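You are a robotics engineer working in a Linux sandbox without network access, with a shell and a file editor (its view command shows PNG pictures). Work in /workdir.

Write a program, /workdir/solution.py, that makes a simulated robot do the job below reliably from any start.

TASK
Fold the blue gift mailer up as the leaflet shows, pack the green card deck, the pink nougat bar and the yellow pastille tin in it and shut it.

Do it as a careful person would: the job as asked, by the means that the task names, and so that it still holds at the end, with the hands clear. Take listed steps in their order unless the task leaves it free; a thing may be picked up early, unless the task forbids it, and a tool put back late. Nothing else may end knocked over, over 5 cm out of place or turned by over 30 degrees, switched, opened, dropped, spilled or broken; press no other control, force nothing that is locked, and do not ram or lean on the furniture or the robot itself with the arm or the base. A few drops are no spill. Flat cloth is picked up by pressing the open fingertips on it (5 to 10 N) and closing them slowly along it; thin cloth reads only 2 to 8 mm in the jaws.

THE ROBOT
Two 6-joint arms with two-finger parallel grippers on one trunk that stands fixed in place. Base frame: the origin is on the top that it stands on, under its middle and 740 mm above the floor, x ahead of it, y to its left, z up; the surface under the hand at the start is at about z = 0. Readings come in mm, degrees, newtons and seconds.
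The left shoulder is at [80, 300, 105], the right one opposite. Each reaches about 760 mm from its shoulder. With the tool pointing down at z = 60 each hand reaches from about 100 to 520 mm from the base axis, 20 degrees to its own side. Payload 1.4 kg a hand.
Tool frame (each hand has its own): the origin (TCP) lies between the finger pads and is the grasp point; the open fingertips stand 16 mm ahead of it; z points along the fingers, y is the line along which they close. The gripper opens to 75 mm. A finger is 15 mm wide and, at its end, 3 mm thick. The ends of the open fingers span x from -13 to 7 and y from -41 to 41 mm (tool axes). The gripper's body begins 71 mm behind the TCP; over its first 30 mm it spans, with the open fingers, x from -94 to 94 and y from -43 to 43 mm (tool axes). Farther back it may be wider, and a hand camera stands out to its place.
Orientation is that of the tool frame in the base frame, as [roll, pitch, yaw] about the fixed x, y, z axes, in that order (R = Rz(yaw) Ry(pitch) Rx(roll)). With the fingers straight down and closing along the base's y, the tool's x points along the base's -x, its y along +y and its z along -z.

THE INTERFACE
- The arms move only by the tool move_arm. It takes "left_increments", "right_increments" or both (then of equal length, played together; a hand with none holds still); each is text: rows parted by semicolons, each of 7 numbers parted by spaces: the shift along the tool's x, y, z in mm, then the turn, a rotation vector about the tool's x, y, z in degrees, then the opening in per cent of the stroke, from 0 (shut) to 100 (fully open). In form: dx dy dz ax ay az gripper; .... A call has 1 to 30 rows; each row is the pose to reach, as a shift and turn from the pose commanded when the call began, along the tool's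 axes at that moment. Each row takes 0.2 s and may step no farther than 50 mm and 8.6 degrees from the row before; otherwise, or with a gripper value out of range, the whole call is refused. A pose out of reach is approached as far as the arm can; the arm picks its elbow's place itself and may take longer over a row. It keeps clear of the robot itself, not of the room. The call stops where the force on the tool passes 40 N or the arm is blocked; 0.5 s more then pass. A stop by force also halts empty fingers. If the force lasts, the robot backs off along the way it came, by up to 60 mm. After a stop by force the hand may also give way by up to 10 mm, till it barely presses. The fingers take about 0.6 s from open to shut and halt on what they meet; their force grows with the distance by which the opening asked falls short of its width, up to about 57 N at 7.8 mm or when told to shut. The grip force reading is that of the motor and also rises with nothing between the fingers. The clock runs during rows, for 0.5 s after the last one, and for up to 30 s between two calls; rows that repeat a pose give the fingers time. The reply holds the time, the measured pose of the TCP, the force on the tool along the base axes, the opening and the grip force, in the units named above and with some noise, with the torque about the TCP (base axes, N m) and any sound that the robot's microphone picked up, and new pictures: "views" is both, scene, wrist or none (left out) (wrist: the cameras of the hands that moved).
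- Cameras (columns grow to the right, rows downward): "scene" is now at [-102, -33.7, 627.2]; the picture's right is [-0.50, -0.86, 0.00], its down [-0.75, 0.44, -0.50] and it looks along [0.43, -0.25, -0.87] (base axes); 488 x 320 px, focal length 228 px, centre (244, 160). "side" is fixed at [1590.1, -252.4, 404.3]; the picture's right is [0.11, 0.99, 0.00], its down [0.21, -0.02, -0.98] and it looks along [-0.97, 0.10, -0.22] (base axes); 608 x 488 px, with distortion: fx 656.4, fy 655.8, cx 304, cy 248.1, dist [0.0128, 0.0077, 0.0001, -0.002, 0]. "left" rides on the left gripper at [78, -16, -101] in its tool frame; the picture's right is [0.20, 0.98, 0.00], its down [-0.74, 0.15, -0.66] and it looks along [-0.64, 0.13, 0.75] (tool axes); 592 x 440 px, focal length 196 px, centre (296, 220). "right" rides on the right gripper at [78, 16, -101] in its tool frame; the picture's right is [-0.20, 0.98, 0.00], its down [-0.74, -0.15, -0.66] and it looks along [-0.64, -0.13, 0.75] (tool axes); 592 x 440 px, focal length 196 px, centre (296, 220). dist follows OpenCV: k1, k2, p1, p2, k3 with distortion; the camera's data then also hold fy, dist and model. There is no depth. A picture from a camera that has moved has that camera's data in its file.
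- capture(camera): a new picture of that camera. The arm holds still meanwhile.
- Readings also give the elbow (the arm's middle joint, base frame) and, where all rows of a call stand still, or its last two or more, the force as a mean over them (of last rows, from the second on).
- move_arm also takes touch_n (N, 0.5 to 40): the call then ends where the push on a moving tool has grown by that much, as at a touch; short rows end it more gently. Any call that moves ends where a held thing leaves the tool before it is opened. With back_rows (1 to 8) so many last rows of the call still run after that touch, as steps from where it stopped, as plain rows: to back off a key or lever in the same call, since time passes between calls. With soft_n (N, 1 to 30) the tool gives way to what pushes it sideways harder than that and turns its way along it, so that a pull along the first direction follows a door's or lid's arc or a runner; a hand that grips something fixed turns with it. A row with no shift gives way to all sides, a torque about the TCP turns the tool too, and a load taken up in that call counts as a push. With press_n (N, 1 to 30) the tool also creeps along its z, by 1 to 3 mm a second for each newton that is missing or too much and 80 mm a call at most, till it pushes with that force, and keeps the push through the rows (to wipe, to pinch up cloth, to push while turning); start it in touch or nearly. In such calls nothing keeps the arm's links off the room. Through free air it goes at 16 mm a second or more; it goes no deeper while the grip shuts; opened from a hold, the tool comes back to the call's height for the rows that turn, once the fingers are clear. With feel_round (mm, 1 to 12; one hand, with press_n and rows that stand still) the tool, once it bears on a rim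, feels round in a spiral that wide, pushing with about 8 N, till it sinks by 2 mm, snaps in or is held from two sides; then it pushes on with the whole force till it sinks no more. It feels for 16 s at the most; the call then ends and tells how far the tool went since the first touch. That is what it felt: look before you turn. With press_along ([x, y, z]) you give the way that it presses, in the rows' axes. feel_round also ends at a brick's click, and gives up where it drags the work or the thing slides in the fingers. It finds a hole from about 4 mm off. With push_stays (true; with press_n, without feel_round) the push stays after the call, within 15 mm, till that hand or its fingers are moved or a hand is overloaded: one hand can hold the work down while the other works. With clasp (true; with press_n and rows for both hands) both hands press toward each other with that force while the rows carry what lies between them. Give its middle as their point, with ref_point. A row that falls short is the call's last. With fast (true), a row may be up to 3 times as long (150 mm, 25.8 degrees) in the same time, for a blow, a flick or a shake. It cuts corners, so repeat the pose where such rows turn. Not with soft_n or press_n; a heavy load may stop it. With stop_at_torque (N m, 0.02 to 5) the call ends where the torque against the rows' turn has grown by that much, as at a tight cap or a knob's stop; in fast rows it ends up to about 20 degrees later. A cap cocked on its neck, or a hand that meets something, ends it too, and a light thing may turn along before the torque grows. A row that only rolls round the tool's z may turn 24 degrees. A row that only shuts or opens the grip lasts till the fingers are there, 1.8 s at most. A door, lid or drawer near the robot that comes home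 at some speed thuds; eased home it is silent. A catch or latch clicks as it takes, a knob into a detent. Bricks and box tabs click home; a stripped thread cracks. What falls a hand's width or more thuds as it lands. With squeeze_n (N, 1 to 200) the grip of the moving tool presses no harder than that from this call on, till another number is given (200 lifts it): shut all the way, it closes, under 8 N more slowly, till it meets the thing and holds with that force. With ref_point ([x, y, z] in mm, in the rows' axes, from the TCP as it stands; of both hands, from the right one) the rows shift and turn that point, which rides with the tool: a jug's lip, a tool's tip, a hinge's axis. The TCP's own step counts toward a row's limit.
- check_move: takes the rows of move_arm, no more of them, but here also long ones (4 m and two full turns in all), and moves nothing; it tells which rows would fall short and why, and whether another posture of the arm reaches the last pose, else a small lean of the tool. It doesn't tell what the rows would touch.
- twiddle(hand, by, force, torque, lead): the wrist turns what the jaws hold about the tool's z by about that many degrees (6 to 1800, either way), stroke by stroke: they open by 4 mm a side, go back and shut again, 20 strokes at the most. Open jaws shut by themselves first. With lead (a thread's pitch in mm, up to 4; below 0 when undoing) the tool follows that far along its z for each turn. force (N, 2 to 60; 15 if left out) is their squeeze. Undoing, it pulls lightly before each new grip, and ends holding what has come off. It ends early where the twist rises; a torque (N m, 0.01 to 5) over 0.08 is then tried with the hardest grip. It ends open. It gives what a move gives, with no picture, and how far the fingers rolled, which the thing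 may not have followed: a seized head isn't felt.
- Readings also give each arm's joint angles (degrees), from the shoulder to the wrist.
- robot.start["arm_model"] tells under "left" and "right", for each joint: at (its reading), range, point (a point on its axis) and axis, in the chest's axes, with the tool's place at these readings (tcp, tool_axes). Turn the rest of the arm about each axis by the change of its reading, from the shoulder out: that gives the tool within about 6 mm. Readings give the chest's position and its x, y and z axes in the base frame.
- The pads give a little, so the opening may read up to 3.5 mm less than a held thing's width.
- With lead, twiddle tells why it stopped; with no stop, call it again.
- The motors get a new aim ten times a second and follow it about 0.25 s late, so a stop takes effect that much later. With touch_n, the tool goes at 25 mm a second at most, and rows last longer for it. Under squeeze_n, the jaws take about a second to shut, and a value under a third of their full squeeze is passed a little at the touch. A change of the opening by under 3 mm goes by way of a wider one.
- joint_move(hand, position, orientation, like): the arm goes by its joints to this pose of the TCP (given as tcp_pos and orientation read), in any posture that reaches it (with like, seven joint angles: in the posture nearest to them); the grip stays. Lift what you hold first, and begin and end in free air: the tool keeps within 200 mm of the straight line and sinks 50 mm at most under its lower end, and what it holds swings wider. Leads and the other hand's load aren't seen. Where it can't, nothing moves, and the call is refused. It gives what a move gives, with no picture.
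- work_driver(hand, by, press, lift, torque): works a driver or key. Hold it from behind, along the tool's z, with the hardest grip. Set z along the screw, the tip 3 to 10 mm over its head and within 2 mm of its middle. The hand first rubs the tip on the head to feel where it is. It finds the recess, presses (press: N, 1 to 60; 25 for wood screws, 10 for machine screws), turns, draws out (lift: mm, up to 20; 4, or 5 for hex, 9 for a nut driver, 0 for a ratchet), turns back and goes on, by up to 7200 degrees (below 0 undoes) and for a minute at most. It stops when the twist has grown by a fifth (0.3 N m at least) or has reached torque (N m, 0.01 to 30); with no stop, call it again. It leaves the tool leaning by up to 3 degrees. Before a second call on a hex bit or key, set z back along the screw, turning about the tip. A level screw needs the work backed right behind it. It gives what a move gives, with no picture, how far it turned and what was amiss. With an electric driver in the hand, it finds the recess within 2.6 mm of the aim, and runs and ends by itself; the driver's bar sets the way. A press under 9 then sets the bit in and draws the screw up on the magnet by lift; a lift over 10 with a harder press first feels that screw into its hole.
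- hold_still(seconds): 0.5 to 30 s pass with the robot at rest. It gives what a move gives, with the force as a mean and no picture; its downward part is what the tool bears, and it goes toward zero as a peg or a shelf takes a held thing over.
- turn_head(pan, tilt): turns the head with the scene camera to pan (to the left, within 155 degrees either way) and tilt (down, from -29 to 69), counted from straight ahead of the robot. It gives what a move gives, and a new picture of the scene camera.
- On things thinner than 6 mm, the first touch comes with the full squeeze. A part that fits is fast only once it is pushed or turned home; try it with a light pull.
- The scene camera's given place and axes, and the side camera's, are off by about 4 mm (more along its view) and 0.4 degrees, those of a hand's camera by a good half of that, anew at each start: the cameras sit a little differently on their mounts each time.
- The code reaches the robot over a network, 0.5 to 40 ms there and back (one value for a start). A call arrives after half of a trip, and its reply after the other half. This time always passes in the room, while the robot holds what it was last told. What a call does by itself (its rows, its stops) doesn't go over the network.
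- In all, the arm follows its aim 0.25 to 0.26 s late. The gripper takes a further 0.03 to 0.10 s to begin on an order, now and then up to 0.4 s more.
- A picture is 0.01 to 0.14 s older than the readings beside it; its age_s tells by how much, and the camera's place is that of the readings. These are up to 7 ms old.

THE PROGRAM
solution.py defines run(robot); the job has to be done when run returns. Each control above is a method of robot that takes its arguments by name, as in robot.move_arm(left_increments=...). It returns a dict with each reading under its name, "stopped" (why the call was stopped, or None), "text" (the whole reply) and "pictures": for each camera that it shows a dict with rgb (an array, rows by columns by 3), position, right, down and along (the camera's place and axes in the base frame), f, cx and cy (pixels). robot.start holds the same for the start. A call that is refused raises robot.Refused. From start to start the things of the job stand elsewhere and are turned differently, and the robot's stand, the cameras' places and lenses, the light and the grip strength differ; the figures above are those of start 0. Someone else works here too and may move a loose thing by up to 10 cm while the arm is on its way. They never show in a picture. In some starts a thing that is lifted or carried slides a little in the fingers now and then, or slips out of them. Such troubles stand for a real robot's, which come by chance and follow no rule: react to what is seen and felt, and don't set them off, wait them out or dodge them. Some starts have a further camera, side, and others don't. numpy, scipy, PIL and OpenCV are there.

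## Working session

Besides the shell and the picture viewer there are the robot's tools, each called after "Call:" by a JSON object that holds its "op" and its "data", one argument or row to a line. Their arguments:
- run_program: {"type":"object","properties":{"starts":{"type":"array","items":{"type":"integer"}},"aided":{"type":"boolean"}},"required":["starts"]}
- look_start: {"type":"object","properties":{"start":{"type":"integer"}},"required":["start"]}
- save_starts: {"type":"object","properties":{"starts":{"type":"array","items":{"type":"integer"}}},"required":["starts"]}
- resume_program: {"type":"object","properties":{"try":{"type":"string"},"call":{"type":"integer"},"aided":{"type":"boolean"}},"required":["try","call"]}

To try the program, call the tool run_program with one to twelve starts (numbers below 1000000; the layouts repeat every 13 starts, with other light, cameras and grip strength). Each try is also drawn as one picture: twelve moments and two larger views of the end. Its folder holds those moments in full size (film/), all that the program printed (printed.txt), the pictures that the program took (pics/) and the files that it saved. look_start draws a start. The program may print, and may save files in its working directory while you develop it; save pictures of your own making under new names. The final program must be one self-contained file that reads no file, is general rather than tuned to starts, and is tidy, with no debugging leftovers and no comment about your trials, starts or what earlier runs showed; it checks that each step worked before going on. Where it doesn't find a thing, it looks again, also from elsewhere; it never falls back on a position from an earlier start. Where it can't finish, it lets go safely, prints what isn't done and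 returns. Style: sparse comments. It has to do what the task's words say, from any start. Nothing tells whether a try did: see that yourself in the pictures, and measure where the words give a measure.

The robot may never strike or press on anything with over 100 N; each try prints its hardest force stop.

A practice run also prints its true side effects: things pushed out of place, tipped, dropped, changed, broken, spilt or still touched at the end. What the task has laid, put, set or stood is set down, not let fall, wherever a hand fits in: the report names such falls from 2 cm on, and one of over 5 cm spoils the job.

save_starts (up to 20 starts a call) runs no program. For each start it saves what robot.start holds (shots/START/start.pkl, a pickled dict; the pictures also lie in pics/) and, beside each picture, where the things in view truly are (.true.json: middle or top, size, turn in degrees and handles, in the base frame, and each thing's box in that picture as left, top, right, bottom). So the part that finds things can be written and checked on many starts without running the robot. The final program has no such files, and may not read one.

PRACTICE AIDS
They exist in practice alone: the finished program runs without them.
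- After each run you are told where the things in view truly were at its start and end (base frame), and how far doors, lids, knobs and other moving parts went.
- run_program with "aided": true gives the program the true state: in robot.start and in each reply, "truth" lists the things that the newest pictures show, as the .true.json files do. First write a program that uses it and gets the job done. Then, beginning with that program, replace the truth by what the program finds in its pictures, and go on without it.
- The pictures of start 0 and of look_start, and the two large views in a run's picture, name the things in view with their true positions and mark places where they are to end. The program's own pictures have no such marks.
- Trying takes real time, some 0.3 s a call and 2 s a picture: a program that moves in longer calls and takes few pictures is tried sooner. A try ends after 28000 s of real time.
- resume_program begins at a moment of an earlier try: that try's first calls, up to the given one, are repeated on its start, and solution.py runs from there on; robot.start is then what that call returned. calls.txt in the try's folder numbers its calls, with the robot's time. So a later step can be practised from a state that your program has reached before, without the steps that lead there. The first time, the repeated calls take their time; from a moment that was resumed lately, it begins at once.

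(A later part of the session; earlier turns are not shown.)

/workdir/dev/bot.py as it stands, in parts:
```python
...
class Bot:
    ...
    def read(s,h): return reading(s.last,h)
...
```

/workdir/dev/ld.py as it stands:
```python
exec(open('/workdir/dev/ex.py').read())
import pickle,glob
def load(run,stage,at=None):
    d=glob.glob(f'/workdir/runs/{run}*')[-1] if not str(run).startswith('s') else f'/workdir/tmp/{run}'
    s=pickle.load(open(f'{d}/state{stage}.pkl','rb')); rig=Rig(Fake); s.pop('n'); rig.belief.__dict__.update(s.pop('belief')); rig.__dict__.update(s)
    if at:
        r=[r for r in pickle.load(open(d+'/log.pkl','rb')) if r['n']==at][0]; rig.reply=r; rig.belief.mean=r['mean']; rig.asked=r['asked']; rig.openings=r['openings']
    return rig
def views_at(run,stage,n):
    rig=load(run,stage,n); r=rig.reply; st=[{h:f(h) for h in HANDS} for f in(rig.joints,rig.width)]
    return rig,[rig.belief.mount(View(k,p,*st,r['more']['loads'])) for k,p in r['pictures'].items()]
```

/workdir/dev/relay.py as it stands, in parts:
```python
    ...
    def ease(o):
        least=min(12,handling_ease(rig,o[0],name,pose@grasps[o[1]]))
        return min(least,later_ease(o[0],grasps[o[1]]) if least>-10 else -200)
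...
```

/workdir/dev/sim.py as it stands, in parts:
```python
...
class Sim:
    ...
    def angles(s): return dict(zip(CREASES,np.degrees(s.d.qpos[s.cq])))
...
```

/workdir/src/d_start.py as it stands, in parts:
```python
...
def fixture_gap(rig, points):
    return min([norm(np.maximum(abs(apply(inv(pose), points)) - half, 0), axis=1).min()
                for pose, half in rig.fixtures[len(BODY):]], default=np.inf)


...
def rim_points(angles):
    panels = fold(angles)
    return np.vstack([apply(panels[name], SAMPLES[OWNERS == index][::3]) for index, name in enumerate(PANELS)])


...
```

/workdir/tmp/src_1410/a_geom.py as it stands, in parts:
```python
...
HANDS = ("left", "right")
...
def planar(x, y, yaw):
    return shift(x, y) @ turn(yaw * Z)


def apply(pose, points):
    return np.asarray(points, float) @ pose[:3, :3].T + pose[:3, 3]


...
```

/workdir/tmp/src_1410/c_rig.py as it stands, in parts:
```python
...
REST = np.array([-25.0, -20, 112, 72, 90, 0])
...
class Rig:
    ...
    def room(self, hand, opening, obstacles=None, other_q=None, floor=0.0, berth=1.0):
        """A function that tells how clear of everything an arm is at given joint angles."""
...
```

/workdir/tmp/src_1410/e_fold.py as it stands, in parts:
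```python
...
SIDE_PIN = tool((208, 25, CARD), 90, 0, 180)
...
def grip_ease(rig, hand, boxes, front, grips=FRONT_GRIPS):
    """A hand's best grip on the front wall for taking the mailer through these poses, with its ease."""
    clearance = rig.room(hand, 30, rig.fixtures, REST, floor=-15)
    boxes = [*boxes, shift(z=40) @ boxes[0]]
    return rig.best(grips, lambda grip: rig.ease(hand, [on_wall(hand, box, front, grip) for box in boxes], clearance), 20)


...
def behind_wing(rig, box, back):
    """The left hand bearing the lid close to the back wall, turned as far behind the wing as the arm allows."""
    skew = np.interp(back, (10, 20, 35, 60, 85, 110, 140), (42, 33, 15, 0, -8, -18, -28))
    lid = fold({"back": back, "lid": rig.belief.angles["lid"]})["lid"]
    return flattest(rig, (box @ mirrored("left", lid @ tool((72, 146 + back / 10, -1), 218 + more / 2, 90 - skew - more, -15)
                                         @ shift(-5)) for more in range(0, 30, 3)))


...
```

```bash
cd /workdir; sed -n '/^== 2/,/^RETRY/p' tmp/s4/out.txt | cut -c1-220 | head -70; ./sum 11
```

```text
== 2 lift the lid
> locate_leaflet call 117 t212
> get_under_lid call 119 t214
 near [210. 182.   0. -89.] 34s ease 15
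 > bring right [210. 182.   0. -89.] ([216. 180.  57. -90.]) call 119 t214
  m 120 t216 l d[ 0  0 -1] F[-1 -1  0] o34.0 | 299 282 2 -136 0
  fit 121 l 0.98 box [ 294.6  284.1 -136.2] t0 F 76/76
  m 122 t218 l d[0 0 1] F[1 0 1] o2.9 | 299 282 2 -136 0
  m 123 t221 l d[ 0 -1  1] F[-2  2  0] o2.9 | 237 229 2 -101 0
  m 124 t223 l d[ 0  0 -1] F[-1 -2 -2] o34.0 | 237 229 2 -101 0
  m 125 t225 l d[-1 -1 -1] F[0 2 2] o34.0 | 237 229 2 -101 0
  m 126 t230 r d[ 0 -1  0] F[-2 -1 -1] o34.0 | 237 229 2 -101 0
  fit 127 r 1.00 box [ 231.6  230.  -100.9] t0 r[-2.   0.3  0.4] F 76/76
  m 128 t232 r d[1 0 1] F[ 0 -1  2] o2.8 | 238 229 2 -101 0
  m 129 t235 r d[-1  3  1] F[0 1 1] o2.9 | 214 185 2 -89 1
  fit 131 sr 0.99 box [209.4 184.8 -88.7] t1 r[-2.6 -0.1  0.2] F 76/76
   hits {'Lfin-front': 19, 'Lfin-left front ear': 9, 'Rfin-front': 10}
 m 132 t237 l d[-1  1  0] F[ 0  0 -1] o0.0 | 214 184 2 -89 0
 m 133 t238 r d[ 1 -3 -2] F[-1  0 -2] o2.8 | 222 176 53 -91 13 lfe3
 m 134 t240 l d[-1  1  0] F[0 0 0] o0.0 | 222 175 53 -91 13
 m 135 t241 r d[ 2 -3  1] F[ 0 -2  4] o2.8 | 218 182 4 -90 3 F79 lfe1
 m 136 t243 r d[ 1  1 -1] F[ 0 -1 -1] o34.0 | 217 182 4 -91 3 F77
  hits {'Rfin-front': 6, 'Lupper-left front ear': 3, 'Lfin-tuck': 2}
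m 137 t244 r d[-2  1  0] F[0 0 0] o0.0 | 217 181 4 -91 2
m 138 t245 r d[-1 -1  0] F[ 1 -1 -1] o0.0 | 216 181 4 -91 2
m 139 t246 r d[4 4 7] F[ 0  0 12] o0.0 | 216 180 2 -91 0 B3 L2
m 140 t247 r d[13 13 16] F[-1  1 21] o0.0 | 217 180 2 -91 0
m 141 t248 r d[16  9 16] F[ 1 -2 22] o0.0 | 217 180 2 -92 0 F76
fit 144 slr 0.98 box [212.2 180.4 -91.1] t0 r[-1.9 -0.3 -0.5] F 76/76 B 3/3 L 3/2
m 145 t254 l d[ 3  4 -2] F[0 4 1] o0.0 | 222 174 2 -93 0 F74 B75 L8 T2
m 146 t261 l d[4 3 2] F[1 3 4] o0.0 | 222 174 2 -93 0 B85
m 147 t265 l d[1 1 0] F[ 0 -1  1] o0.0 | 222 174 2 -93 0 B42 L-0 T0
m 148 t267 r d[ 0  1 -1] F[ 1  0 -2] o0.0 | 222 174 2 -93 0
> gauge back (0,100) scene left right call 148 t267
 fit 151 slr 0.99 box [217.2 174.7 -92.6] t0 r[-1.2  0.2 -0.4] F 76/74 B 41/42
< gauge 40.6
  hits {'Lfin-tuck': 12, 'Rfin-base': 23, 'Rhous-front': 8}
== done 2 call 151 t267 cpu46
== 3 fold the back wall up
m 152 t272 r d[0 0 0] F[0 2 0] o0.0 | 222 174 2 -93 0
m 153 t275 l d[ 1 -1  0] F[0 1 0] o0.0 | 222 174 2 -93 0
> locate_leaflet call 153 t275
near [ 163.  156.    0. -102.] 5s ease -6
> bring right [ 163.  156.    0. -102.] call 155 t277
 m 156 t282 r d[-2 -1  0] F[ 0  0 -1] o34.0 | 222 174 2 -93 0
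 fit 157 r 1.00 box [218.8 174.3 -92.3] t0 r[-1.9 -1.5  0.4] F 76/75 B 41/41
 m 158 t284 r d[0 0 0] F[-1 -2  0] o2.9 | 223 174 2 -93 0 F76
 !! 159 right row 7 q [ 88.9  34.9  77.2  34.4 105.2  -2. ] gap 58 other -1
 m 159 t286 r d[45 82  0] F[ 2 -1  0] o2.9 | 207 244 2 -96 0
 !! 160 right row 4 q [86.4 35.2 75.9 35.9 98.2  2. ] gap 61 other -3
 m 160 t288 r d[49 84  0] F[2 0 4] o2.8 | 207 246 2 -97 0 F83
 !! 161 right row 1 q [84.6 33.9 78.1 33.8 93.9  1.2] gap 65 other 1
 m 161 t288 r d[48 85  0] F[ 1 -1  4] o2.8 | 207 246 2 -97 0
 !! 162 right row 4 q [80.4 33.6 79.3 32.2 81.5  4.4] gap 71 other 1
 m 162 t290 r d[53 88  1] F[3 0 6] o2.7 | 202 252 4 -97 2 F93 ro2
 !! 163 right row 1 q [79.8 33.  81.1 30.9 80.1  4.3] gap 70 other 1
 m 163 t290 r d[50 91  1] F[ 4  2 10] o2.8 | 197 255 5 -97 2
 !! 164 right row 7 q [74.3 30.2 92.3 12.3 60.7 13.6] gap 71 other 0
 m 164 t292 r d[ 33 107   8] F[1 0 2] o2.9 | 160 272 12 -99 7 F115
 !! 165 right row 2 q [71.9 33.1 90.1 13.9 54.4 15.9] gap 76 other 0
 m 165 t293 r d[ 31 105   4] F[1 1 1] o2.9 | 156 271 14 -100 5 F120 rfe-2
 !! 166 right row 1 q [71.6 35.  86.4 16.9 53.2 16. ] gap 83 other 2
 m 166 t294 r d[ 31 106   5] F[-1  0  1] o2.9 | 156 272 14 -100 5
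 !! 167 right row 1 q [71.6 36.  84.5 19.3 52.7 15.3] gap 85 other 1
 m 167 t295 r d[26 76 10] F[1 0 0] o2.9 | 156 272 14 -100 5
 !! 168 right row 4 q [68.2 41.9 80.2 20.8 40.7 18.7] gap 97 other 2
 m 168 t296 r d[29 67 12] F[ 1 -1  1] o2.9 | 150 272 10 -99 9 F127 B41
RETRY ['bend_back:357', 'bring:285'] the right hand fell short of its place box [218.8 174.3 -92.3] t9 r[-99.2 -82.7  -0.1] F 76/127 B 41/41
11: 16 call 432 t746 cpu1 ALL DONE
```

```bash
cd /workdir && cat src/c_rig.py; sed -n 60,150p src/a_geom.py
```

```text
# ---------------------------------------------------------------- moving

# A goal is a pose, reached on a straight line, or six joint angles, or None to stay.
Step = namedtuple("Step", "goal opening speed wait", defaults=(None, None, 100, 0))
ROW = 0.2
PICTURE_AGE = 0.15
STIFFNESS = 1000 * np.array([300, 400, 440, 17, 14, 12])
REST = np.array([-25.0, -20, 112, 72, 90, 0])


def tool(tip, azimuth, lean=0.0, spin=0.0):
    """A hand whose fingers lean from straight down towards the azimuth. With no spin its camera is on top."""
    return shift(*tip) @ turn(azimuth * Z) @ turn(-lean * Y) @ turn(180 * X) @ turn(spin * Z)


def mirrored(hand, pose):
    """The left hand's counterpart of a right hand's pose in the mailer's frame."""
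    return pose if hand == "right" else np.diag([-1, 1, 1, 1]) @ pose @ np.diag([1, -1, 1, 1])


FINGER_BALLS = np.array([[0, 1, -4, 4], [-4, 2, -16, 8], [-3, 3, -31, 8], [-20, 3, -31, 8], [-5, 6, -49, 11],
                         [-22, 6, -49, 11], [-39, 6, -51, 11], [-7, 10, -69, 14], [-32, 10, -69, 14],
                         [-57, 10, -70, 14], [-81, 10, -79, 14]], float)
PALM_BALLS = np.array([[x, y, -95, 20] for x in (-79, -56, -32, -9) for y in (-26, 0, 26)]
                      + [[-45, 0, z, 35] for z in (-130, -158, -186)] + [[20, 0, -132, 15], [45, 0, -132, 15]], float)


def arm_balls(hand, q, tip, opening):
    """Spheres that fill a hand and its arm; those of the fingers come first."""
    finger = FINGER_BALLS + [0, opening / 2, 0, 0]
    balls = np.vstack([finger, finger * [1, -1, 1, 1], PALM_BALLS, [83, 16 * SIGN[hand], -127, 28]])
    chain = links(hand, q)
    arm = [apply(chain[3], [(0, 0, -WRIST), (20, 0, -35), (48, 0, 0)]),
           apply(chain[1], [(-60, 0, z) for z in range(0, 250, 50)]),
           apply(chain[0], [(0, 0, z) for z in range(0, 270, 53)])]
    return np.vstack([np.c_[apply(tip, balls[:, :3]), balls[:, 3]], np.c_[np.vstack(arm), np.full(14, 38)]])


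def slab(pose, corners):
    low, high = corners.min(0), corners.max(0)
    return pose @ shift(*(low + high) / 2), (high - low) / 2


def strips(name):
    """Slabs that together cover a panel; a wing's slanted edge takes several."""
    edge = SAMPLES[OWNERS == list(PANELS).index(name)]
    bounds = np.linspace(edge[:, 0].min(), edge[:, 0].max(), 6 if "wing" in name else 2)
    return [slab(np.eye(4), edge[(edge[:, 0] > a - 2) & (edge[:, 0] < b + 2)]) for a, b in zip(bounds, bounds[1:])]


STRIPS = [(name, *strip) for name in PANELS for strip in strips(name)]
FEET = np.array([[0, 0, 0], *[shoulder(hand) * [1, 1, 0] for hand in HANDS]])
FOOT_PLATE = np.array([36, 100, 20])
BODY = [slab(shift(30) @ turn(-19.5 * Y), cuboid((-15, 15), (-15, 15), (0, 640))),
        slab(np.eye(4), cuboid((-42, 42), (-42, 42), (0, 50))),
        *[slab(shift(*foot), cuboid((-42, 42), (-42, 42), (0, 140))) for foot in FEET[1:]]]


class Rig:
    """The robot with what it believes about itself and the things round it."""

    def __init__(self, robot):
        self.robot, self.reply, self.belief = robot, dict(robot.start), Belief()
        self.asked = {hand: self.joints(hand) for hand in HANDS}
        self.openings = {hand: self.width(hand) for hand in HANDS}
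        self.adrift = set(HANDS)
        self.fixtures = list(BODY)
        self.items, self.loads, self.grasps, self.packed = {}, {}, {}, []
        self.table, self.work_areas, self.clicks, self.caution = None, [], 0, 0
        self.random = np.random.default_rng(0)

    def joints(self, hand):
        return np.delete(self.reply[hand + "_joint angles"], 2)

    def width(self, hand):
        return self.reply[hand + "_opening"]

    def force(self, hand):
        return np.array(self.reply[hand + "_contact_force"])

    def pose(self, hand):
        return self.belief.hand(hand, self.joints(hand))

    def goal(self, hand):
        return self.belief.hand(hand, self.asked[hand])

    def call(self, control, **arguments):
        """Uses one of the robot's controls and returns the views that come with the reply."""
        reply = getattr(self.robot, control)(**arguments)
        self.reply = {**{key: self.reply[key] for key in self.robot.start}, **reply}
        self.clicks += str(reply.get("heard")).count("click")
        state = [{hand: read(hand) for hand in HANDS} for read in (self.joints, self.width)]
        return [self.belief.mount(View(name, picture, *state, self.loads))
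                for name, picture in (reply.get("pictures") or {}).items() if name in PART]

    def look(self, *cameras):
        time.sleep(PICTURE_AGE)
        return [view for camera in cameras for view in self.call("capture", camera=camera)]

    def rows(self, plans):
        """Joint angles and openings, row by row; the hands take their n-th steps together."""
        rows = {hand: [(self.asked[hand], self.openings[hand])] for hand in plans}
        for steps in itertools.zip_longest(*plans.values(), fillvalue=Step()):
            courses, count = [], 1
            for hand, step in zip(plans, steps):
                course = self.course(hand, rows[hand][-1][0], step.goal)
                marks = [links(hand, course(share))[4] for share in np.linspace(0, 1, 7)]
                for a, b in zip(marks, marks[1:]):
                    way = max(norm((b - a)[:3, 3]), min(5.8, step.speed / 20) * norm(turn_of(inv(a) @ b)))
                    count = max(count, int(np.ceil(6 * way / (step.speed * ROW))))
                courses.append(course)
            for hand, step, course in zip(plans, steps, courses):
                opening = rows[hand][-1][1]
                change = 0 if step.opening is None else step.opening - opening
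                levels = max(1, abs(change) // 3.2)
                rows[hand] += [(course(i / count), opening + change * np.ceil(levels * i / count) / levels)
                               for i in range(1, count + 1)]
                rows[hand] += rows[hand][-1:] * round(max(s.wait for s in steps) / ROW)
        return rows

    def reach(self, hand, goal, gap=body_gap):
        """Joint angles for a goal. Where the arm would be cramped, the hand leans a little about its tip."""
        def slacks(lean):
            q, margin = solve(hand, asked @ turn(lean))
            return np.array([2 * margin - 2, gap(q) - self.caution, min(99, self.wrist_gap(hand, q) - 4)])

        if goal.ndim == 1:
            return goal
        asked, lean = self.belief.reading(hand, goal), np.zeros(3)
        for _ in range(8):
            if (now := slacks(lean)).min() > -0.2:
                break
            slopes = np.array([slacks(lean + 0.1 * axis) - now for axis in (X, Y, Z)]).T[now < 0.5] / 0.1
            lean -= np.linalg.solve(slopes.T @ slopes + 0.1 * np.eye(3), slopes.T @ np.minimum(now[now < 0.5], 0))
            lean *= min(1, 9 / (norm(lean) + 1e-9))
        q, margin = solve(hand, asked @ turn(lean))
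        if margin < 0:
            raise Trouble(f"the {hand} hand cannot reach its place")
        return q

    def body_room(self, q):
        return 2 * (body_gap(q) - self.caution) + 4

    def wrist_gap(self, hand, q):
        return fixture_gap(self, apply(links(hand, q)[3], [(-55, 0, 10)])) - 48

    def course(self, hand, q, goal):
        if goal is None or goal.ndim == 1:
            return lambda share: q if goal is None else q + share * (goal - q)
        start = self.belief.hand(hand, q)
        return lambda share: self.reach(hand, blend(start, goal, share))

    @staticmethod
    def paced(rows):
        """These rows by hand, with more put in where a step is longer than a row may be."""
        paced = {hand: own[:1] for hand, own in rows.items()}
        for i in range(1, min(map(len, rows.values()))):
            tcps = [[links(hand, q)[4] @ TIP_TO_TCP for q, _ in own[i - 1:i + 1]] for hand, own in rows.items()]
            share = max(max(norm((b - a)[:3, 3]) / 49, norm(turn_of(inv(a) @ b)) / 8.4) for a, b in tcps)
            for hand, own in rows.items():
                vias = np.linspace(own[i - 1][0], own[i][0], 2 if share < 1 else 2 + int(1.3 * share))
                paced[hand] += [(q, own[i][1]) for q in vias[1:]]
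        return paced

    def increments(self, hand, rows):
        back, lines = inv(links(hand, self.asked[hand])[4] @ TIP_TO_TCP), []
        for q, opening in rows:
            change = back @ links(hand, q)[4] @ TIP_TO_TCP
            row = *change[:3, 3], *turn_of(change), np.clip(100 * opening / STROKE, 0, 100)
            lines.append(" ".join(f"{value:.3f}" for value in row))
        return "; ".join(lines)

    def move(self, plans, **options):
        """Plays lists of steps by hand. Rows that fall short are asked again with a slight lean."""
        rows, shorts = self.rows(plans), 0
        while (count := min(31, *map(len, (rows := self.paced(rows)).values())) - 1) > 0:
            texts = {hand + "_increments": self.increments(hand, rows[hand][1:count + 1]) for hand in plans}
            for hand in plans:
                self.asked[hand], self.openings[hand] = rows[hand][count]
            self.call("move_arm", **texts, **options)
            short = {key.split()[0]: int(re.search(r"\d+", text)[0])
                     for key, text in self.reply.items() if "out of reach" in key}
            for hand in plans:
                rows[hand] = rows[hand][min([count, *short.values()]):]
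                self.asked[hand], self.openings[hand] = rows[hand][0]
            for hand in HANDS if self.reply["stopped"] else short:
                self.asked[hand] = self.joints(hand) - self.give(
                    hand, self.joints(hand), self.force(hand), self.reply[hand + "_wrist_torque"], TIP_TO_TCP)
                self.adrift.add(hand)
            shorts += len(short)
            if self.reply["stopped"]:
                raise Trouble(f"a move ended early: {self.reply['stopped']}")
            for hand in short:
                if shorts > 9:
                    self.caution = min(8, self.caution + 3)
                    raise Trouble(f"the {hand} hand fell short of its place")
                rows[hand] = self.roomier(hand, rows[hand], min(18, 4 * shorts), len(plans) == 1)
            for hand in plans if short else ():
                q, opening = rows[hand][0]
                leaning = q + self.random.normal(0, [0, 0, 0, 0.1, 0.1, 0.3])
                rows[hand][:1] = [(via, opening) for via in np.linspace(self.asked[hand], leaning, 4)]

    def roomier(self, hand, rows, berth, other_is_still):
        """These rows with the hand leaning away from the robot itself where they come within the berth of it."""
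        def gap(q):
            return min(body_gap(q), self.guard_gap(hand, q) if other_is_still else np.inf) - berth
        return [(self.reach(hand, self.belief.hand(hand, q), gap), opening) for q, opening in rows]

    def guard_gap(self, hand, q):
        other = OTHER[hand]
        return balls_gap(guard_balls(hand, q, self.width(hand))[5:],
                         guard_balls(other, self.asked[other], self.width(other)))

    def go(self, hand, *steps, **options):
        self.move({hand: steps}, **options)

    def anchor(self, hand):
        """Makes the robot's commanded pose known again after a stop."""
        if hand in self.adrift:
            tcp = links(hand, self.asked[hand])[4] @ TIP_TO_TCP
            angles = Rotation.from_matrix(tcp[:3, :3]).as_euler("xyz", degrees=True)
            with contextlib.suppress(self.robot.Refused):
                self.call("joint_move", hand=hand, position=tcp[:3, 3].tolist(), orientation=angles.tolist())
                self.adrift.remove(hand)

    def obstacles(self, panels=None, skip=()):
        panels = self.belief.panels() if panels is None else panels
        return (self.fixtures + [(panels[name] @ pose, half) for name, pose, half in STRIPS if name not in skip]
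                + [slab(pose, item_corners(name)) for name, pose in self.items.items() if name not in skip])

    def room(self, hand, opening, obstacles=None, other_q=None, floor=0.0, berth=1.0):
        """A function that tells how clear of everything an arm is at given joint angles."""
        other = OTHER[hand]
        other_q, their_opening = (self.asked[other], self.openings[other]) if other_q is None else (other_q, 0)
        theirs = arm_balls(other, other_q, self.belief.hand(other, other_q), their_opening)
        guard = guard_balls(other, other_q, their_opening)
        slabs = [(shift(z=floor - 500), [2000, 2000, 500])] + (self.obstacles() if obstacles is None else obstacles)
        backs, halves = inv([pose for pose, _ in slabs]), np.array([half for _, half in slabs])
        berths = [[min(berth, 2.5) if half[0] == LEAFLET_HALF[0] else 1] for half in halves]

        def clearance(q):
            tip = self.belief.hand(hand, q)
            balls = arm_balls(hand, q, tip, opening)[:-6]
            if hand in self.loads:
                load = cuboid((-0.4, 0, 0.4), (-0.35, 0.35), (0,)) * ITEMS[self.loads[hand]]
                balls = np.vstack([balls, np.c_[apply(tip, load), np.full(len(load), 16)]])
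            local = balls[:, :3] @ backs[:, :3, :3].transpose(0, 2, 1) + backs[:, None, :3, 3]
            things = (norm(np.maximum(abs(local) - halves[:, None], 0), axis=2) - balls[:, 3]) / berths
            pads = apply(tip, cuboid((-8,), (-opening / 2, opening / 2), (-16,))) - shoulder(hand) * [1, 1, 0]
            plate = norm(np.maximum(abs(pads) - FOOT_PLATE, 0), axis=1).min() - 42
            outreach = (links(hand, np.r_[0, q[1:]])[3][:3, 3] - shoulder(hand))[0]
            return min(things.min(), balls_gap(balls, theirs) / berth, self.body_room(q), plate, outreach - 50,
                       balls_gap(guard_balls(hand, q, opening)[5:], guard) - 6 - self.caution, self.wrist_gap(hand, q))
        return clearance

    def route(self, hand, end, clearance):
        """Joint angles to pass through on a clear way to the end."""
        start, berth = self.asked[hand], 14
        needs = [(q, clearance(q) - 3) for q in (start, end)]

        def free(q):
            ways = [(need, abs(q - near).max()) for near, need in needs]
            return clearance(q) > min(berth, *(max(need + way / 4, min(0, need + way)) for need, way in ways))

        def open_way(a, b):
            shares = np.linspace(0, 1, 3 + int((abs(b - a) * [2, 2, 2, 1.3, 1, 0.7]).max() / 4))[1:-1]
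            return all(free(a + share * (b - a)) for share in self.random.permutation(shares))

        if open_way(start, end):
            return [end]
        trees = [[[start]], [[end]]]
        for attempt in range(1500):
            berth = min(berth, 20 - attempt / 75)
            spread = min(1.5, 0.3 + attempt / 100) * np.array([20, 18, 18, 22, 22, 25])
            via = start + self.random.uniform() * (end - start) + self.random.normal([0, -0.7, 0, 0, 0, 0]) * spread
            via = np.clip(via, np.maximum(LOW + 4, [-70, -30, 40, -90, 0, -120]), HIGH - 4)
            if not free(via):
                continue
            joined = [next((way + [via] for way in sorted(tree, key=lambda w: norm(w[-1] - via) + 30 * len(w))[:3]
                            if open_way(way[-1], via)), None) for tree in trees]
            if all(joined):
                return joined[0][1:] + joined[1][-2::-1]
            for tree, way in zip(trees, joined):
                tree += [way] if way else []
        raise Trouble(f"the {hand} hand finds no clear way")

    def travel(self, hand, goal, opening=None):
        """Goes through free air to a pose or to joint angles."""
        end, opening = self.reach(hand, goal), self.openings[hand] if opening is None else opening
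        if abs(end - self.asked[hand]).max() < 0.01 and opening == self.openings[hand]:
            return
        way = self.route(hand, end, self.room(hand, self.width(hand) if hand in self.loads else opening, berth=3))
        self.go(hand, Step(opening=opening), *[Step(q, speed=220) for q in way])
        self.anchor(hand)

    def rest(self):
        first, second = sorted(HANDS, key=lambda hand: (self.room(hand, STROKE, [])(REST) < 10, self.asked[hand][1]))
        with contextlib.suppress(Trouble):
            self.travel(first, REST)
        self.travel(second, REST)
        self.travel(first, REST)

    def ease(self, hand, poses, clearance=None):
        """The least of the joint margins and clearances at these poses."""
        least = np.inf
        for pose in poses:
            q, margin = self.belief.aim(hand, pose)
            least = min(least, 2 * margin, clearance(q) if clearance and margin > 0 else self.body_room(q))
            if least < -10:
                break
        return least

    def best(self, options, score, enough=10):
        """The first option that scores enough, or else the one that scores most."""
        scored = []
        for option in options:
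            scored.append((score(option), option))
            if scored[-1][0] >= enough:
                break
        if not scored:
            raise Trouble("there is no room to work")
        return max(scored, key=lambda pair: pair[0])

    @staticmethod
    def give(hand, q, force, torque=(0, 0, 0), point=np.eye(4)):
        """How far the soft joints give under a force and a torque at a point of the hand."""
        here, *nudged = [links(hand, q + d)[4] @ point for d in 0.01 * np.eye(7, 6, -1)]
        work = [np.degrees((pose - here)[:3, 3] @ force) + 1000 * turn_of(pose @ inv(here)) @ torque for pose in nudged]
        return np.degrees(work) / 0.01 / STIFFNESS

    def pushing(self, hand, pose, force):
        """The pose to ask of the soft arm so that it stays at a pose while it exerts a force."""
        q = self.belief.aim(hand, pose)[0]
        return self.belief.hand(hand, q + self.give(hand, q, force))

    def touch(self, hand, pose, level):
        """Lowers the fingertips from just above a pose onto a surface at a known level. Returns the pose on it."""
        idle, tips = self.force(hand)[2], cuboid((-5, 5), np.array([-1, 1]) * (self.width(hand) / 2 + 1.5), (0,))
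        pose = shift(z=level - apply(pose, tips)[:, 2].min()) @ pose
        for depth in range(0, 21, 3):
            self.go(hand, Step(self.pushing(hand, shift(z=-depth) @ pose, -8 * Z), speed=40))
            if self.force(hand)[2] - idle > 5 and (self.pose(hand) - self.goal(hand))[2, 3] > 2:
                break
        else:
            raise Trouble(f"the {hand} hand feels nothing under it")
        q, sunk = self.joints(hand), level - (1.8 if self.width(hand) > 5 else 0.5)
        self.belief.learn(hand, lambda e: apply(self.belief.hand(hand, q, e), tips)[:, 2].min() - sunk, 0.4)
        return pose

    def press(self, hand, pose, level, force):
        """Pushes straight down on a surface with about that force."""
        pose = self.touch(hand, pose, level)
        self.go(hand, Step(self.pushing(hand, pose, -force * Z), speed=40))
        if force > 15:
            self.go(hand, Step(self.pushing(hand, pose, self.force(hand) * [0.8, 0.8, 0] - force * Z), speed=40))


def turn_of(pose):
    return Rotation.from_matrix(pose[:3, :3]).as_rotvec(degrees=True)


def planar(x, y, yaw):
    return shift(x, y) @ turn(yaw * Z)


def apply(pose, points):
    return np.asarray(points, float) @ pose[:3, :3].T + pose[:3, 3]


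def blend(a, b, share):
    pose = a @ turn(share * turn_of(inv(a) @ b))
    pose[:3, 3] += share * (b[:3, 3] - a[:3, 3])
    return pose


def cuboid(xs, ys, zs):
    return np.array(list(itertools.product(xs, ys, zs)), float)


# ---------------------------------------------------------------- the arms

LOW = np.array([-148.0, -88, 2, -88, 2, -118])
HIGH = np.array([173.0, 118, 175, 88, 178, 118])
UPPER, FORE, WRIST = 264.0, np.array([-60.0, 0, 245]), 74.0
WRIST_TO_TIP = np.array([45.0, 0, 182.3])
TIP_TO_TCP = shift(-1, 0, -16)
STROKE = 75.0
# Sections of a finger: z, least x and thickness.
FINGER = [(0, -5, 1.5), (-16, -15, 3.5), (-27, -25, 5.5), (-56, -57, 16), (-70, -93, 21), (-80, -93, 21)]
# Spheres on the right hand and wrist, and the bars that the robot keeps them off: upper arm, foot and mast.
HAND_BULK = np.array([(85, 17, -127, 22), (65, 14, -130, 15), (31, 8, -139, 18), (-45, 0, -170, 38), (-79, 20, -90, 30),
                      (-86, -16, -63, 14), (-34, 20, -86, 26), (-59, -32, -88, 16), (-1, 25, -84, 20),
                      (-5, -35, -89, 17), (-4, -2, -12, 18)])
WRIST_BULK = np.array([(38, -3, 21, 32), (-57, -9, 25, 43), (-78, 30, 18, 30), (-78, 2, 8, 24), (0, 0, -WRIST, 46)])
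BARS = np.array([(0, -6, 36, -50, 20, 255, 38), (-2, -2, 12, -3, 1, -5, 40), (61, -292, 12, 75, -307, 69, 36),
                 (66, -373, 28, 71, -224, 39, 25), (30, 3, 0, -183, -8, 600, 14), (12, -1, 35, -12, 0, 82, 32)], float)
# Link, place and radius of the spheres that the robot keeps off the other arm's; the last four are on the fingers.
GUARD = np.array([*[(0, 0, y, 26, 57) for y in (-67, 0, 67)], (0, 0, 0, 90, 56),
                  *[(1, 0, 0, z, 37) for z in range(0, 221, 44)], (2, -30, 0, 0, 78),
                  *[(2, -42, 0, z, 56) for z in range(30, 200, 55)], (3, 0, 0, 8, 48),
                  (4, -63, 0, 5, 39), (4, 28, 0, 7, 33), (5, 80, 0, -121, 24), (5, -47, 0, -162, 28),
                  *[(5, x, s * y, z, radius) for x, y, z, radius in ((-8, 37, -94, 16), (-89, 24, -78, 12), (-8, 1, -12, 14))
                    for s in (1, -1)]])


def shoulder(hand):
    return np.array([60.0, -300 * SIGN[hand], 105.1])


def links(hand, q):
    """Poses of the shoulder, elbow, forearm's end, wrist and fingertips."""
    s = SIGN[hand]
    chain = [shift(*shoulder(hand)) @ turn(s * q[0] * Z) @ shift(20) @ turn(q[1] * Y)]
    chain.append(chain[-1] @ shift(z=UPPER) @ turn(q[2] * Y))
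    chain.append(chain[-1] @ shift(*FORE) @ turn(q[3] * Y))
    chain.append(chain[-1] @ shift(z=WRIST))
    chain.append(chain[-1] @ turn(s * (q[4] - 90) * X) @ turn(s * q[5] * Z) @ shift(*WRIST_TO_TIP))
    return chain


def solve(hand, pose):
    """Joint angles for a pose, and how far they keep from the limits."""
    s = SIGN[hand]
    wrist = apply(pose, -WRIST_TO_TIP) - shoulder(hand)
    swing = heading(wrist)
    back = turn(-swing * Z)
    rest = back @ pose
    pitch = heading(rest[[2, 0], 2]) % 360
    rest = turn(-pitch * Y) @ rest
    side = heading([rest[2, 2], -rest[1, 2]])
    roll = heading((turn(-side * X) @ rest)[:2, 0])
    x, _, z = apply(back, wrist) - [20 + WRIST * sin(pitch), 0, WRIST * cos(pitch)]
    span, fore = np.hypot(x, z), norm(FORE)
    bend = np.degrees(np.arccos(np.clip((span ** 2 - UPPER ** 2 - fore ** 2) / (2 * UPPER * fore), -1, 1)))
    lift = heading([z, x]) - heading([UPPER + fore * cos(bend), fore * sin(bend)])
    elbow = bend - heading(FORE[[2, 0]])
    q = np.array([s * swing, lift, elbow, pitch - lift - elbow, 90 + s * side, s * roll])
    return q, min((q - LOW).min(), (HIGH - q).min(), (UPPER + fore - 6 - span) / 2)


def body_gap(q):
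    """Clearance of a hand from its own arm and from the mast."""
    chain, ends = links("right", q), BARS[:, :6].reshape(-1, 2, 3)
    a, b = np.vstack([apply(chain[0], ends[:2]), ends[2:]]).swapaxes(0, 1)
    balls = np.vstack([apply(chain[4], HAND_BULK[:, :3]), apply(chain[3], WRIST_BULK[:, :3])])[:, None] - a
    shares = np.clip((balls * (b - a)).sum(2) / ((b - a) ** 2).sum(1), 0, 1)
```

```bash
cd /workdir && cat > tmp/c.py <<'E'
exec(open('/workdir/dev/ld.py').read())
rig=load('s4',3); belief=rig.belief
print(rig.fixtures[-1][0][:3,3], belief.angles['back'])
rooms = {hand: rig.room(hand, 0, rig.fixtures, REST, floor=-30) for hand in HANDS}
drooping = rim_points({**belief.angles, "lid": 0})
for yaw in(-100,-88,-75,-62):
  print('YAW',yaw)
  xs=range(160,261,25); ys=range(60,241,20)
  def row(f): return [' '.join('%3s'%(lambda e:'.' if e<0 else int(min(e,99)))(f(planar(x,y,yaw))) for y in ys) for x in xs]
  def left(box,backs): return rig.ease('left',[behind_wing(rig,box,b) for b in backs],rooms['left'])
  R=[row(lambda b:left(b,(30,60,110,137))),row(lambda b:left(b,(30,60,110))),row(lambda b:rig.ease('right',[b@SIDE_PIN],rooms['right'])),row(lambda b:fixture_gap(rig,apply(b,drooping))-.1),row(lambda b:grip_ease(rig,'right',[b],76)[0])]
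  print('    ',' | '.join([' '.join('%3d'%y for y in ys)]*5))
  for i,x in enumerate(xs): print(x,'',' | '.join(r[i] for r in R))
E
python tmp/c.py
```

```text
[ 420.2 -199.4  106. ] 40.629191185938055
YAW -100
      60  80 100 120 140 160 180 200 220 240 |  60  80 100 120 140 160 180 200 220 240 |  60  80 100 120 140 160 180 200 220 240 |  60  80 100 120 140 160 180 200 220 240 |  60  80 100 120 140 160 180 200 220 240
160    .   .   .   .   .   .   .   .   .   . |  23  17  17  18  17  12   7   6   4   . |  33  33  33  33  33  33  33  33  33  33 |   .   .   .   .  14  24  30  38  51  68 |  12  17  12   .   .   .   .   .   .   .
185    .   .   .   .   .   4   9   3   .   . |  16  17  19  16  17  16  16  15  14  10 |  33  33  33  33  33  33  33  33  33  33 |   .   .   .   .   .   4  10  22  40  60 |  33  33  33  27  21   5  10   .   .   .
210   16  15  18  18  16  17  16  12   6   2 |  16  17  18  19  16  17  16  18  16  16 |  30  30  29  29  28  27  27  26  26  29 |   .   .   .   .   .   .   .  18  38  58 |  57  57  49  44  43  37  21   7   .   .
235   16  18  20  16  16  21  18  17  16  11 |  16  18  20  16  16  21  18  17  17  19 |   8   8   7   7   6   5   5   4   3   7 |   .   .   .   .   .   .   .  18  35  39 |  59  59  59  59  59  51  37  25  15   2
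260   21  19  16  17  16  19  16  19  16  16 |  21  19  16  17  16  19  16  19  16  18 |   .   .   .   .   .   .   .   .   .   . |   .   .   .   .   .   .   .   8  11  14 |  59  59  59  59  59  59  56  46  33  20
YAW -88
      60  80 100 120 140 160 180 200 220 240 |  60  80 100 120 140 160 180 200 220 240 |  60  80 100 120 140 160 180 200 220 240 |  60  80 100 120 140 160 180 200 220 240 |  60  80 100 120 140 160 180 200 220 240
160    3   .   .   .   .   .   .   .   .   . |  17   7   .   .   .   0   3   2   .   . |  33  33  33  33  33  33  32  32  31  33 |   .   .   .   .   3  12  31  51  66  66 |  27  24  26  27  28  28  24   6   .   .
185    .   .   .   .   .   .   .   1   .   . |  17   9   .   0  13  14  10   9  10  10 |  14  14  13  12  12  11  10  10   9  12 |   .   .   .   .   .  10  30  41  41  41 |  50  50  50  50  49  48  30  13   .   .
210    .   .   .   .   .   .   .  12   7   3 |  32  24  16  17  17  17  18  16  16  17 |   .   .   .   .   .   .   .   .   .   . |   .   .   .   .   .   9  16  16  16  16 |  59  59  59  59  59  58  42  27  13   3
235    .   .   .   .   2   3  12  16  16  14 |  26  18  19  20  20  20  19  16  16  17 |   .   .   .   .   .   .   .   .   .   . |   .   .   .   .   .   .   .   .   .   . |  59  59  59  59  59  59  57  44  33  24
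260   19  18  18  18  16  17  18  20  16  16 |  19  18  18  18  16  17  18  20  16  16 |   .   .   .   .   .   .   .   .   .   . |   .   .   .   .   .   .   .   .   .   . |  59  59  59  59  59  59  59  59  54  40
YAW -75
      60  80 100 120 140 160 180 200 220 240 |  60  80 100 120 140 160 180 200 220 240 |  60  80 100 120 140 160 180 200 220 240 |  60  80 100 120 140 160 180 200 220 240 |  60  80 100 120 140 160 180 200 220 240
160   16   9   .   .   .   .   .   .   .   . |  16  17   3   .   .   .   .   .   .   . |   .   .   .   .   .   .   .   .   .  15 |   .   .   .   8  17  16  15  15  14  19 |  39  39  43  43  45  49  43  25   7   .
185   13   8   .   .   .   .   .   .   .   . |  16  17  12   .   .   .   .   5   4   4 |   .   .   .   .   .   .   .   .   .   8 |   .   .   .   .   .   .   .   .   .   8 |  59  59  59  59  59  59  52  35  19   5
210   11   6   .   .   .   .   .   .   6   3 |  17  17  15   .   .   .   4  10  10  14 |   .   .   .   .   .   .   .   .   .   2 |   .   .   .   .   .   .   .   .   .   3 |  59  59  59  59  59  59  59  49  35  24
235   14   2   .   .   .   .   .   .  11  15 |  28  22  21  15  16  16  16  16  16  16 |   .   .   .   .   .   .   .   .   .   . |   .   .   .   .   .   .   .   .   .   . |  59  59  59  59  59  59  59  59  55  45
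260   18   5   .   .   .   .   .   .  14  18 |  48  41  31  22  22  17  16  20  19  18 |   .   .   .   .   .   .   .   .   .   . |   .   .   .   .   .   .   .   .   .   . |  59  59  59  59  59  59  59  59  59  59
YAW -62
      60  80 100 120 140 160 180 200 220 240 |  60  80 100 120 140 160 180 200 220 240 |  60  80 100 120 140 160 180 200 220 240 |  60  80 100 120 140 160 180 200 220 240 |  60  80 100 120 140 160 180 200 220 240
160   21  16   .   .   .   .   .   .   .   . |  24  16   .   .   .   .   .   .   .   . |   .   .   .   .   .   .   .   .  14  31 |   .   .   .   .   .   .   .   .   4  21 |  56  55  55  58  59  59  59  43  26  11
185   19  17  13   .   .   .   .   .   .   . |  29  17  13   .   .   .   .   .   .   . |   .   .   .   .   .   .   .   .   3  22 |   .   .   .   .   .   .   .   .   .   9 |  59  59  59  59  59  59  59  56  40  27
210   19  17  15   1   .   .   .   .   .   . |  29  17  16  12   2   .   .   .   7   8 |   .   .   .   .   .   .   .   .   1  14 |   .   .   .   .   .   .   .   .   .   . |  59  59  59  59  59  59  59  59  58  46
235   22  17  11   4   .   .   .   .   .   . |  29  17  16  19   8   .   .   .   8  15 |   .   .   .   .   .   .   .   .   .   . |   .   .   .   .   .   .   .   .   .   . |  59  59  59  59  59  59  59  59  59  59
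260   31  23  12   3   .   .   .   .   .   . |  37  23  18  16   8   .   8  12  16  16 |   .   .   .   .   .   .   .   .   .   . |   .   .   .   .   .   .   .   .   .   . |  45  45  44  43  43  42  41  41  40  43
```

```bash
cd /workdir && grep -n "^==\|near\|leaflet" tmp/s11/out.txt | grep -v "== done" | cut -c1-200 | head -50; sed -i 's/s4/s11/; s/range(60,241,20)/range(0,271,30)/; s/(-100,-88,-75,-62)/(-100,-88,-75)/' tmp/c.py; python tmp/c.py; cat src/f_sides.py | sed -n 1,110p
```

```text
1:== 0 find the mailer
4:> locate_leaflet call 4 t5
25:== 1 fold the front wall up
26:near [227. 200.   0. -83.] 9s ease 19
27:near [ 290.  323.    0. -136.] 10s ease 19
115:== 2 lift the lid
116:> locate_leaflet call 102 t188
118: near [231. 204.   0. -85.] 9s ease 18
153:== 3 fold the back wall up
156:> locate_leaflet call 138 t250
157:near [150.  13.   0. -85.] 5s ease 14
184:== 4 fold the left ears in
187:  near [227. -54.   0. -84.] 0s ease 21
206:  near [228. -36.   0. -88.] 0s ease 20
223:== 5 fold the right ears in
226:  near [198.  69.   0. -99.] 25s ease 4
227:  near [ 201.  108.    0. -107.] 1s ease 17
246:  near [229.  39.   0. -92.] 0s ease 17
267:== 6 fold the right wall
271:  near [243.  50.   0. -98.] 3s ease 27
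286: near [265. 103.   0. -95.] 25s ease 16
361:== 7 fold the left wall
365:  near [250. -29.   0. -94.] 0s ease 32
380: near [250. -30.   0. -96.] 0s ease 26
419:== 8 set the mailer between the hands
420:near [230.  25.   0. -88.] 20s ease 25
431:== 9 pack the green card deck
451:== 10 pack the pink nougat bar
471:== 11 pack the yellow pastille tin
491:== 12 fold the tuck
509:== 13 fold the wings
524:== 14 lead the wings in
539:== 15 shut the lid
554:  hits {'Lfin-back': 5, 'Rfin-tuck': 6, 'Rfin-lid': 8, 'Lhous-leaflet': 45, 'Lheel-leaflet': 41, 'Lfin-table': 19}
556:== 16 take the hands away
[ 460.4 -170.6  106. ] 44.29185323065341
YAW -100
       0  30  60  90 120 150 180 210 240 270 |   0  30  60  90 120 150 180 210 240 270 |   0  30  60  90 120 150 180 210 240 270 |   0  30  60  90 120 150 180 210 240 270 |   0  30  60  90 120 150 180 210 240 270
160   19   1   .   .   .   .   3   .   .   . |  19  22  20  18  16  12   7   8   3   . |  18  21  33  33  33  33  33  33  33  33 |  25  27  31  36  40  45  57  75  90  99 |  15   5   5  17   9   4   .   .   .   .
185   12   7   .   .   .   .  12   2   .   . |  12  19  17  16  16  17  16  16  14   5 |  33  33  33  33  33  33  33  33  33  33 |   2   5   9  14  19  24  38  60  70  86 |  39  38  33  33  30  18  16   .   .   .
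210    3  18  18  18  18  19  17  14   5   . |   3  18  18  18  18  19  19  18  16  11 |  33  33  33  33  33  33  33  33  33  33 |   .   .   .   .   .   7  26  39  50  71 |  59  59  57  53  44  42  26   2   .   .
235    4  16  18  19  17  17  16  17  15   7 |   4  16  18  19  17  17  16  18  15   7 |  33  33  33  33  33  33  33  33  33  33 |   .   .   .   .   .   .  10  18  34  60 |  59  59  59  59  59  59  40  20   .   .
260    4  18  17  21  18  20  16  13   8   2 |   4  18  17  21  18  20  16  13   8   2 |  23  23  24  24  25  25  25  26  26  29 |   .   .   .   .   .   .   .   .  27  57 |  59  59  59  59  59  59  56  33  13   0
YAW -88
       0  30  60  90 120 150 180 210 240 270 |   0  30  60  90 120 150 180 210 240 270 |   0  30  60  90 120 150 180 210 240 270 |   0  30  60  90 120 150 180 210 240 270 |   0  30  60  90 120 150 180 210 240 270
160   40  16   3   .   .   .   .   .   .   . |  47  20  17   .   .   .   4   4   3   . |  33  33  33  33  33  33  33  33  33  33 |  28  29  29  30  35  52  56  64  81  99 |  32  22  27  23  27  26  28   2   .   .
185   40  16   0   .   .   .   .   3   .   . |  44  29  17  13  13  13  10  11  14   9 |  33  33  33  33  33  33  33  33  33  33 |   6   7   7   7  15  32  35  45  68  92 |  36  50  50  50  48  47  36   9   .   .
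210   35  17   .   .   .   .   .  15   7   1 |  35  36  23  19  16  19  16  16  17  17 |  28  29  29  30  30  31  31  32  32  33 |   .   .   .   .   6  10  13  31  59  67 |  38  59  59  59  59  59  47  22   2   .
235   34  21  10   1   1   1  12  18  17  16 |  34  28  16  18  19  16  16  18  19  19 |   6   7   7   8   8   9   9  10  10  13 |   .   .   .   .   .   .   .  27  42  42 |  48  59  59  59  59  59  59  39  21   .
260   29  19  17  19  17  19  18  17  16  14 |  29  19  17  19  17  19  18  17  16  14 |   .   .   .   .   .   .   .   .   .   . |   .   .   .   .   .   .   .  16  17  17 |  59  59  59  59  59  59  59  56  33  13
YAW -75
       0  30  60  90 120 150 180 210 240 270 |   0  30  60  90 120 150 180 210 240 270 |   0  30  60  90 120 150 180 210 240 270 |   0  30  60  90 120 150 180 210 240 270 |   0  30  60  90 120 150 180 210 240 270
160   47  30  16   7   .   .   .   .   .   . |  53  34  16  18   .   .   .   .   .   . |  32  33  33  33  33  33  33  33  33  33 |  23  24  25  32  32  34  50  64  65  65 |  22  42  39  40  43  47  49  21   .   .
185   52  34  16   8   .   .   .   .   .   . |  53  34  16  19   .   .   .   7   8  11 |  10  11  11  12  12  13  13  13  14  25 |   1   2   3  10  10  14  38  39  40  41 |  33  59  59  59  59  59  57  30   6   .
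210   53  36  16   6   .   .   .   .   8   3 |  53  36  16  19   2   2   3  12  15  16 |   .   .   .   .   .   .   .   .   .  12 |   .   .   .   .   .   4  14  14  15  17 |  51  59  59  59  59  59  59  45  24   8
235   53  39  18   3   .   .   .   0  16  16 |  53  46  27  20  19  18  17  18  16  16 |   .   .   .   .   .   .   .   .   .   6 |   .   .   .   .   .   .   .   .   .   3 |  59  59  59  59  59  59  59  59  44  24
260   53  40  18  10   .   .   .   4  17  20 |  53  53  44  29  16  18  18  17  17  21 |   .   .   .   .   .   .   .   .   .   . |   .   .   .   .   .   .   .   .   .   . |  59  59  59  59  59  59  59  59  59  37


# ---------------------------------------------------------------- ears and side walls

SIDE_PLACE = (250, 28, -85)
# Ways to fold each right ear: the mailer's place, and the hand's azimuth, lean and spin at the start, middle and end.
EAR_WAYS = {"back": [((228, 55, -96), ((180, 66, 250), (139, 53, 255), (119, 49, 256))),
                     ((200, 106, -110), ((170, 59, 240), (146, 47, 251), (126, 47, 246)))],
            "front": [((228, 40, -92), ((150, 34, 240), (145, 28, 226), (140, 22, 211)))]}
EAR_BENDS = {"back": 171, "front": 165}
EAR_LEAST = 62
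SPREAD = 64
TIPPING = 56
LEANING = 84
SIDE_CREASES = ("outer", "top", "inner")
PUSHES = (12, 18, 23, 27)
# The right hand astride a rolled wall, so deep that its palm bears on the wall's top.
ASTRIDE = tool((90, 17, 15), 180, 0, -90) @ turn(-34 * Y)
TIPPING_GRIPS = [tool((30, -54, 51), 180, lean, 180) for lean in (0, 10)]


def own(hand, angles):
    """The angles of the mailer as the right hand would meet them in this hand's place."""
    return {name.replace(hand, "@").replace(OTHER[hand], "left").replace("@", "right"): angle
            for name, angle in angles.items()}


def sided(side, place):
    return np.array(place if side == "right" else (place[0], -place[1], -180 - place[2]))


def place_near(rig, usual, ease, enough=15):
    regions = [(usual - reach, usual + reach) for reach in np.array([(25, 35, 10), (45, 80, 20), (80, 170, 35)])]
    return best_place(rig, rig.belief.angles, PANELS["base"][3], regions,
                      lambda box: way_length(box, planar(*usual)) / 20, ease, enough)


def work_place(rig, hand, usual, poses, opening=0, later_ease=lambda box: np.inf):
    """The ease, a pose of the mailer near the usual one at which a hand reaches its poses, and the other's grips."""
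    def ease(box, grip):
        least = min(grip_ease(rig, holder, boxes, belief.angles["front"], [grip])[0] + slack
                    for boxes, slack in (([box], 0), ([belief.box, blend(belief.box, box, 0.5)], 25)))
        held = belief.aim(holder, on_wall(holder, box, belief.angles["front"], grip))[0]
        return min(least, later_ease(box), rig.ease(hand, poses(box), rig.room(hand, opening, rig.fixtures, held, -30)))

    def best_grip(box):
        return rig.best(SIDE_GRIPS, lambda grip: ease(box, grip))

    belief, holder = rig.belief, OTHER[hand]
    place = place_near(rig, sided(hand, usual), lambda box: best_grip(box)[0])
    least, grip = best_grip(place)
    return least, place, [grip]


def on_ear(hand, wall, attitudes, angles, angle):
    """The hand's pose in the mailer's frame that holds an ear at this angle."""
    attitude = tool((0, 0, 0), *[np.interp(angle, (0, 80, 168), values) for values in zip(*attitudes)])
    ear, spot = f"right {wall} ear", (126, 86 if wall == "back" else -88)
    return mirrored(hand, against([ear], {**own(hand, angles), ear: angle}, spot, attitude))


def fold_ear(rig, hand, wall):
    """One hand sweeps an ear inwards while the other holds the front wall."""
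    belief, ear = rig.belief, f"{hand} {wall} ear"

    def pose(angle):
        return belief.box @ on_ear(hand, wall, attitudes, belief.angles, angle)

    def plan(usual, leans):
        course = [on_ear(hand, wall, leans, belief.angles, angle) @ shift(z=-back)
                  for angle, back in ((start, 25), (start, 0), (15, 0), (62, 25), (115, 0), (EAR_BENDS[wall], 0))]
        return *work_place(rig, hand, usual, lambda box: box @ course), leans

    start = belief.angles[ear] - 18
    _, place, grips, attitudes = rig.best(itertools.starmap(plan, EAR_WAYS[wall]), lambda way: way[0], 8)[1]
    rig.travel(hand, REST)
    bring(rig, OTHER[hand], place, grips=grips)
    rig.travel(hand, pose(start) @ shift(z=-25), 0)
    check(rig, hand, moved=1)
    with contextlib.suppress(Trouble):
        rig.go(hand, *[Step(pose(angle), speed=80) for angle in np.linspace(start, EAR_BENDS[wall], 9)], Step(wait=3))
    rig.go(hand, *[Step(pose(angle)) for angle in (140, 115, 90, 62)], Step(pose(62) @ shift(z=-25)))
    for crease in (wall, f"{hand} wing"):
        belief.expect(crease, belief.angles[crease], 5)
    gauge(rig, ear, (0, 110), hand, "scene")


def fold_ears(rig, hand):
    for wall in EAR_BENDS:
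        if rig.belief.angles[f"{hand} {wall} ear"] < EAR_LEAST:
            fold_ear(rig, hand, wall)
    let_go(rig, OTHER[hand])


def at_side(hand, box, tip, lean, tilt, opening):
    """The step that brings a hand's inner fingertip to this place beside the mailer."""
    azimuth = 180 + np.interp(tip[0], (110, 190), (0, 9 - SIGN[hand] * heading(box[:, 1])))
    pose = tool(tip, azimuth, lean, -90) @ turn(-tilt * Y) @ shift(y=-opening / 2)
    return Step(box @ mirrored(hand, pose), opening, 70)


def lifting(angle, out=0):
    """The right hand bearing the side wall's three panels at this angle; it opens as they come up."""
    x, _, z = apply(turn(-angle * Y, 93 * X), (216 + out, 0, -2))
    return (x, -17, z), *(np.interp(angle, (20, 50, 80), values) for values in ((56, 60, 65), (5, 5, 16), (0, 0, 72)))


def rolling(angle):
    """The right hand turning the inner wall over the top by this angle while it backs the outer wall."""
    radius = np.interp(angle, (25, 110, 180), (52, 57, 52))
```

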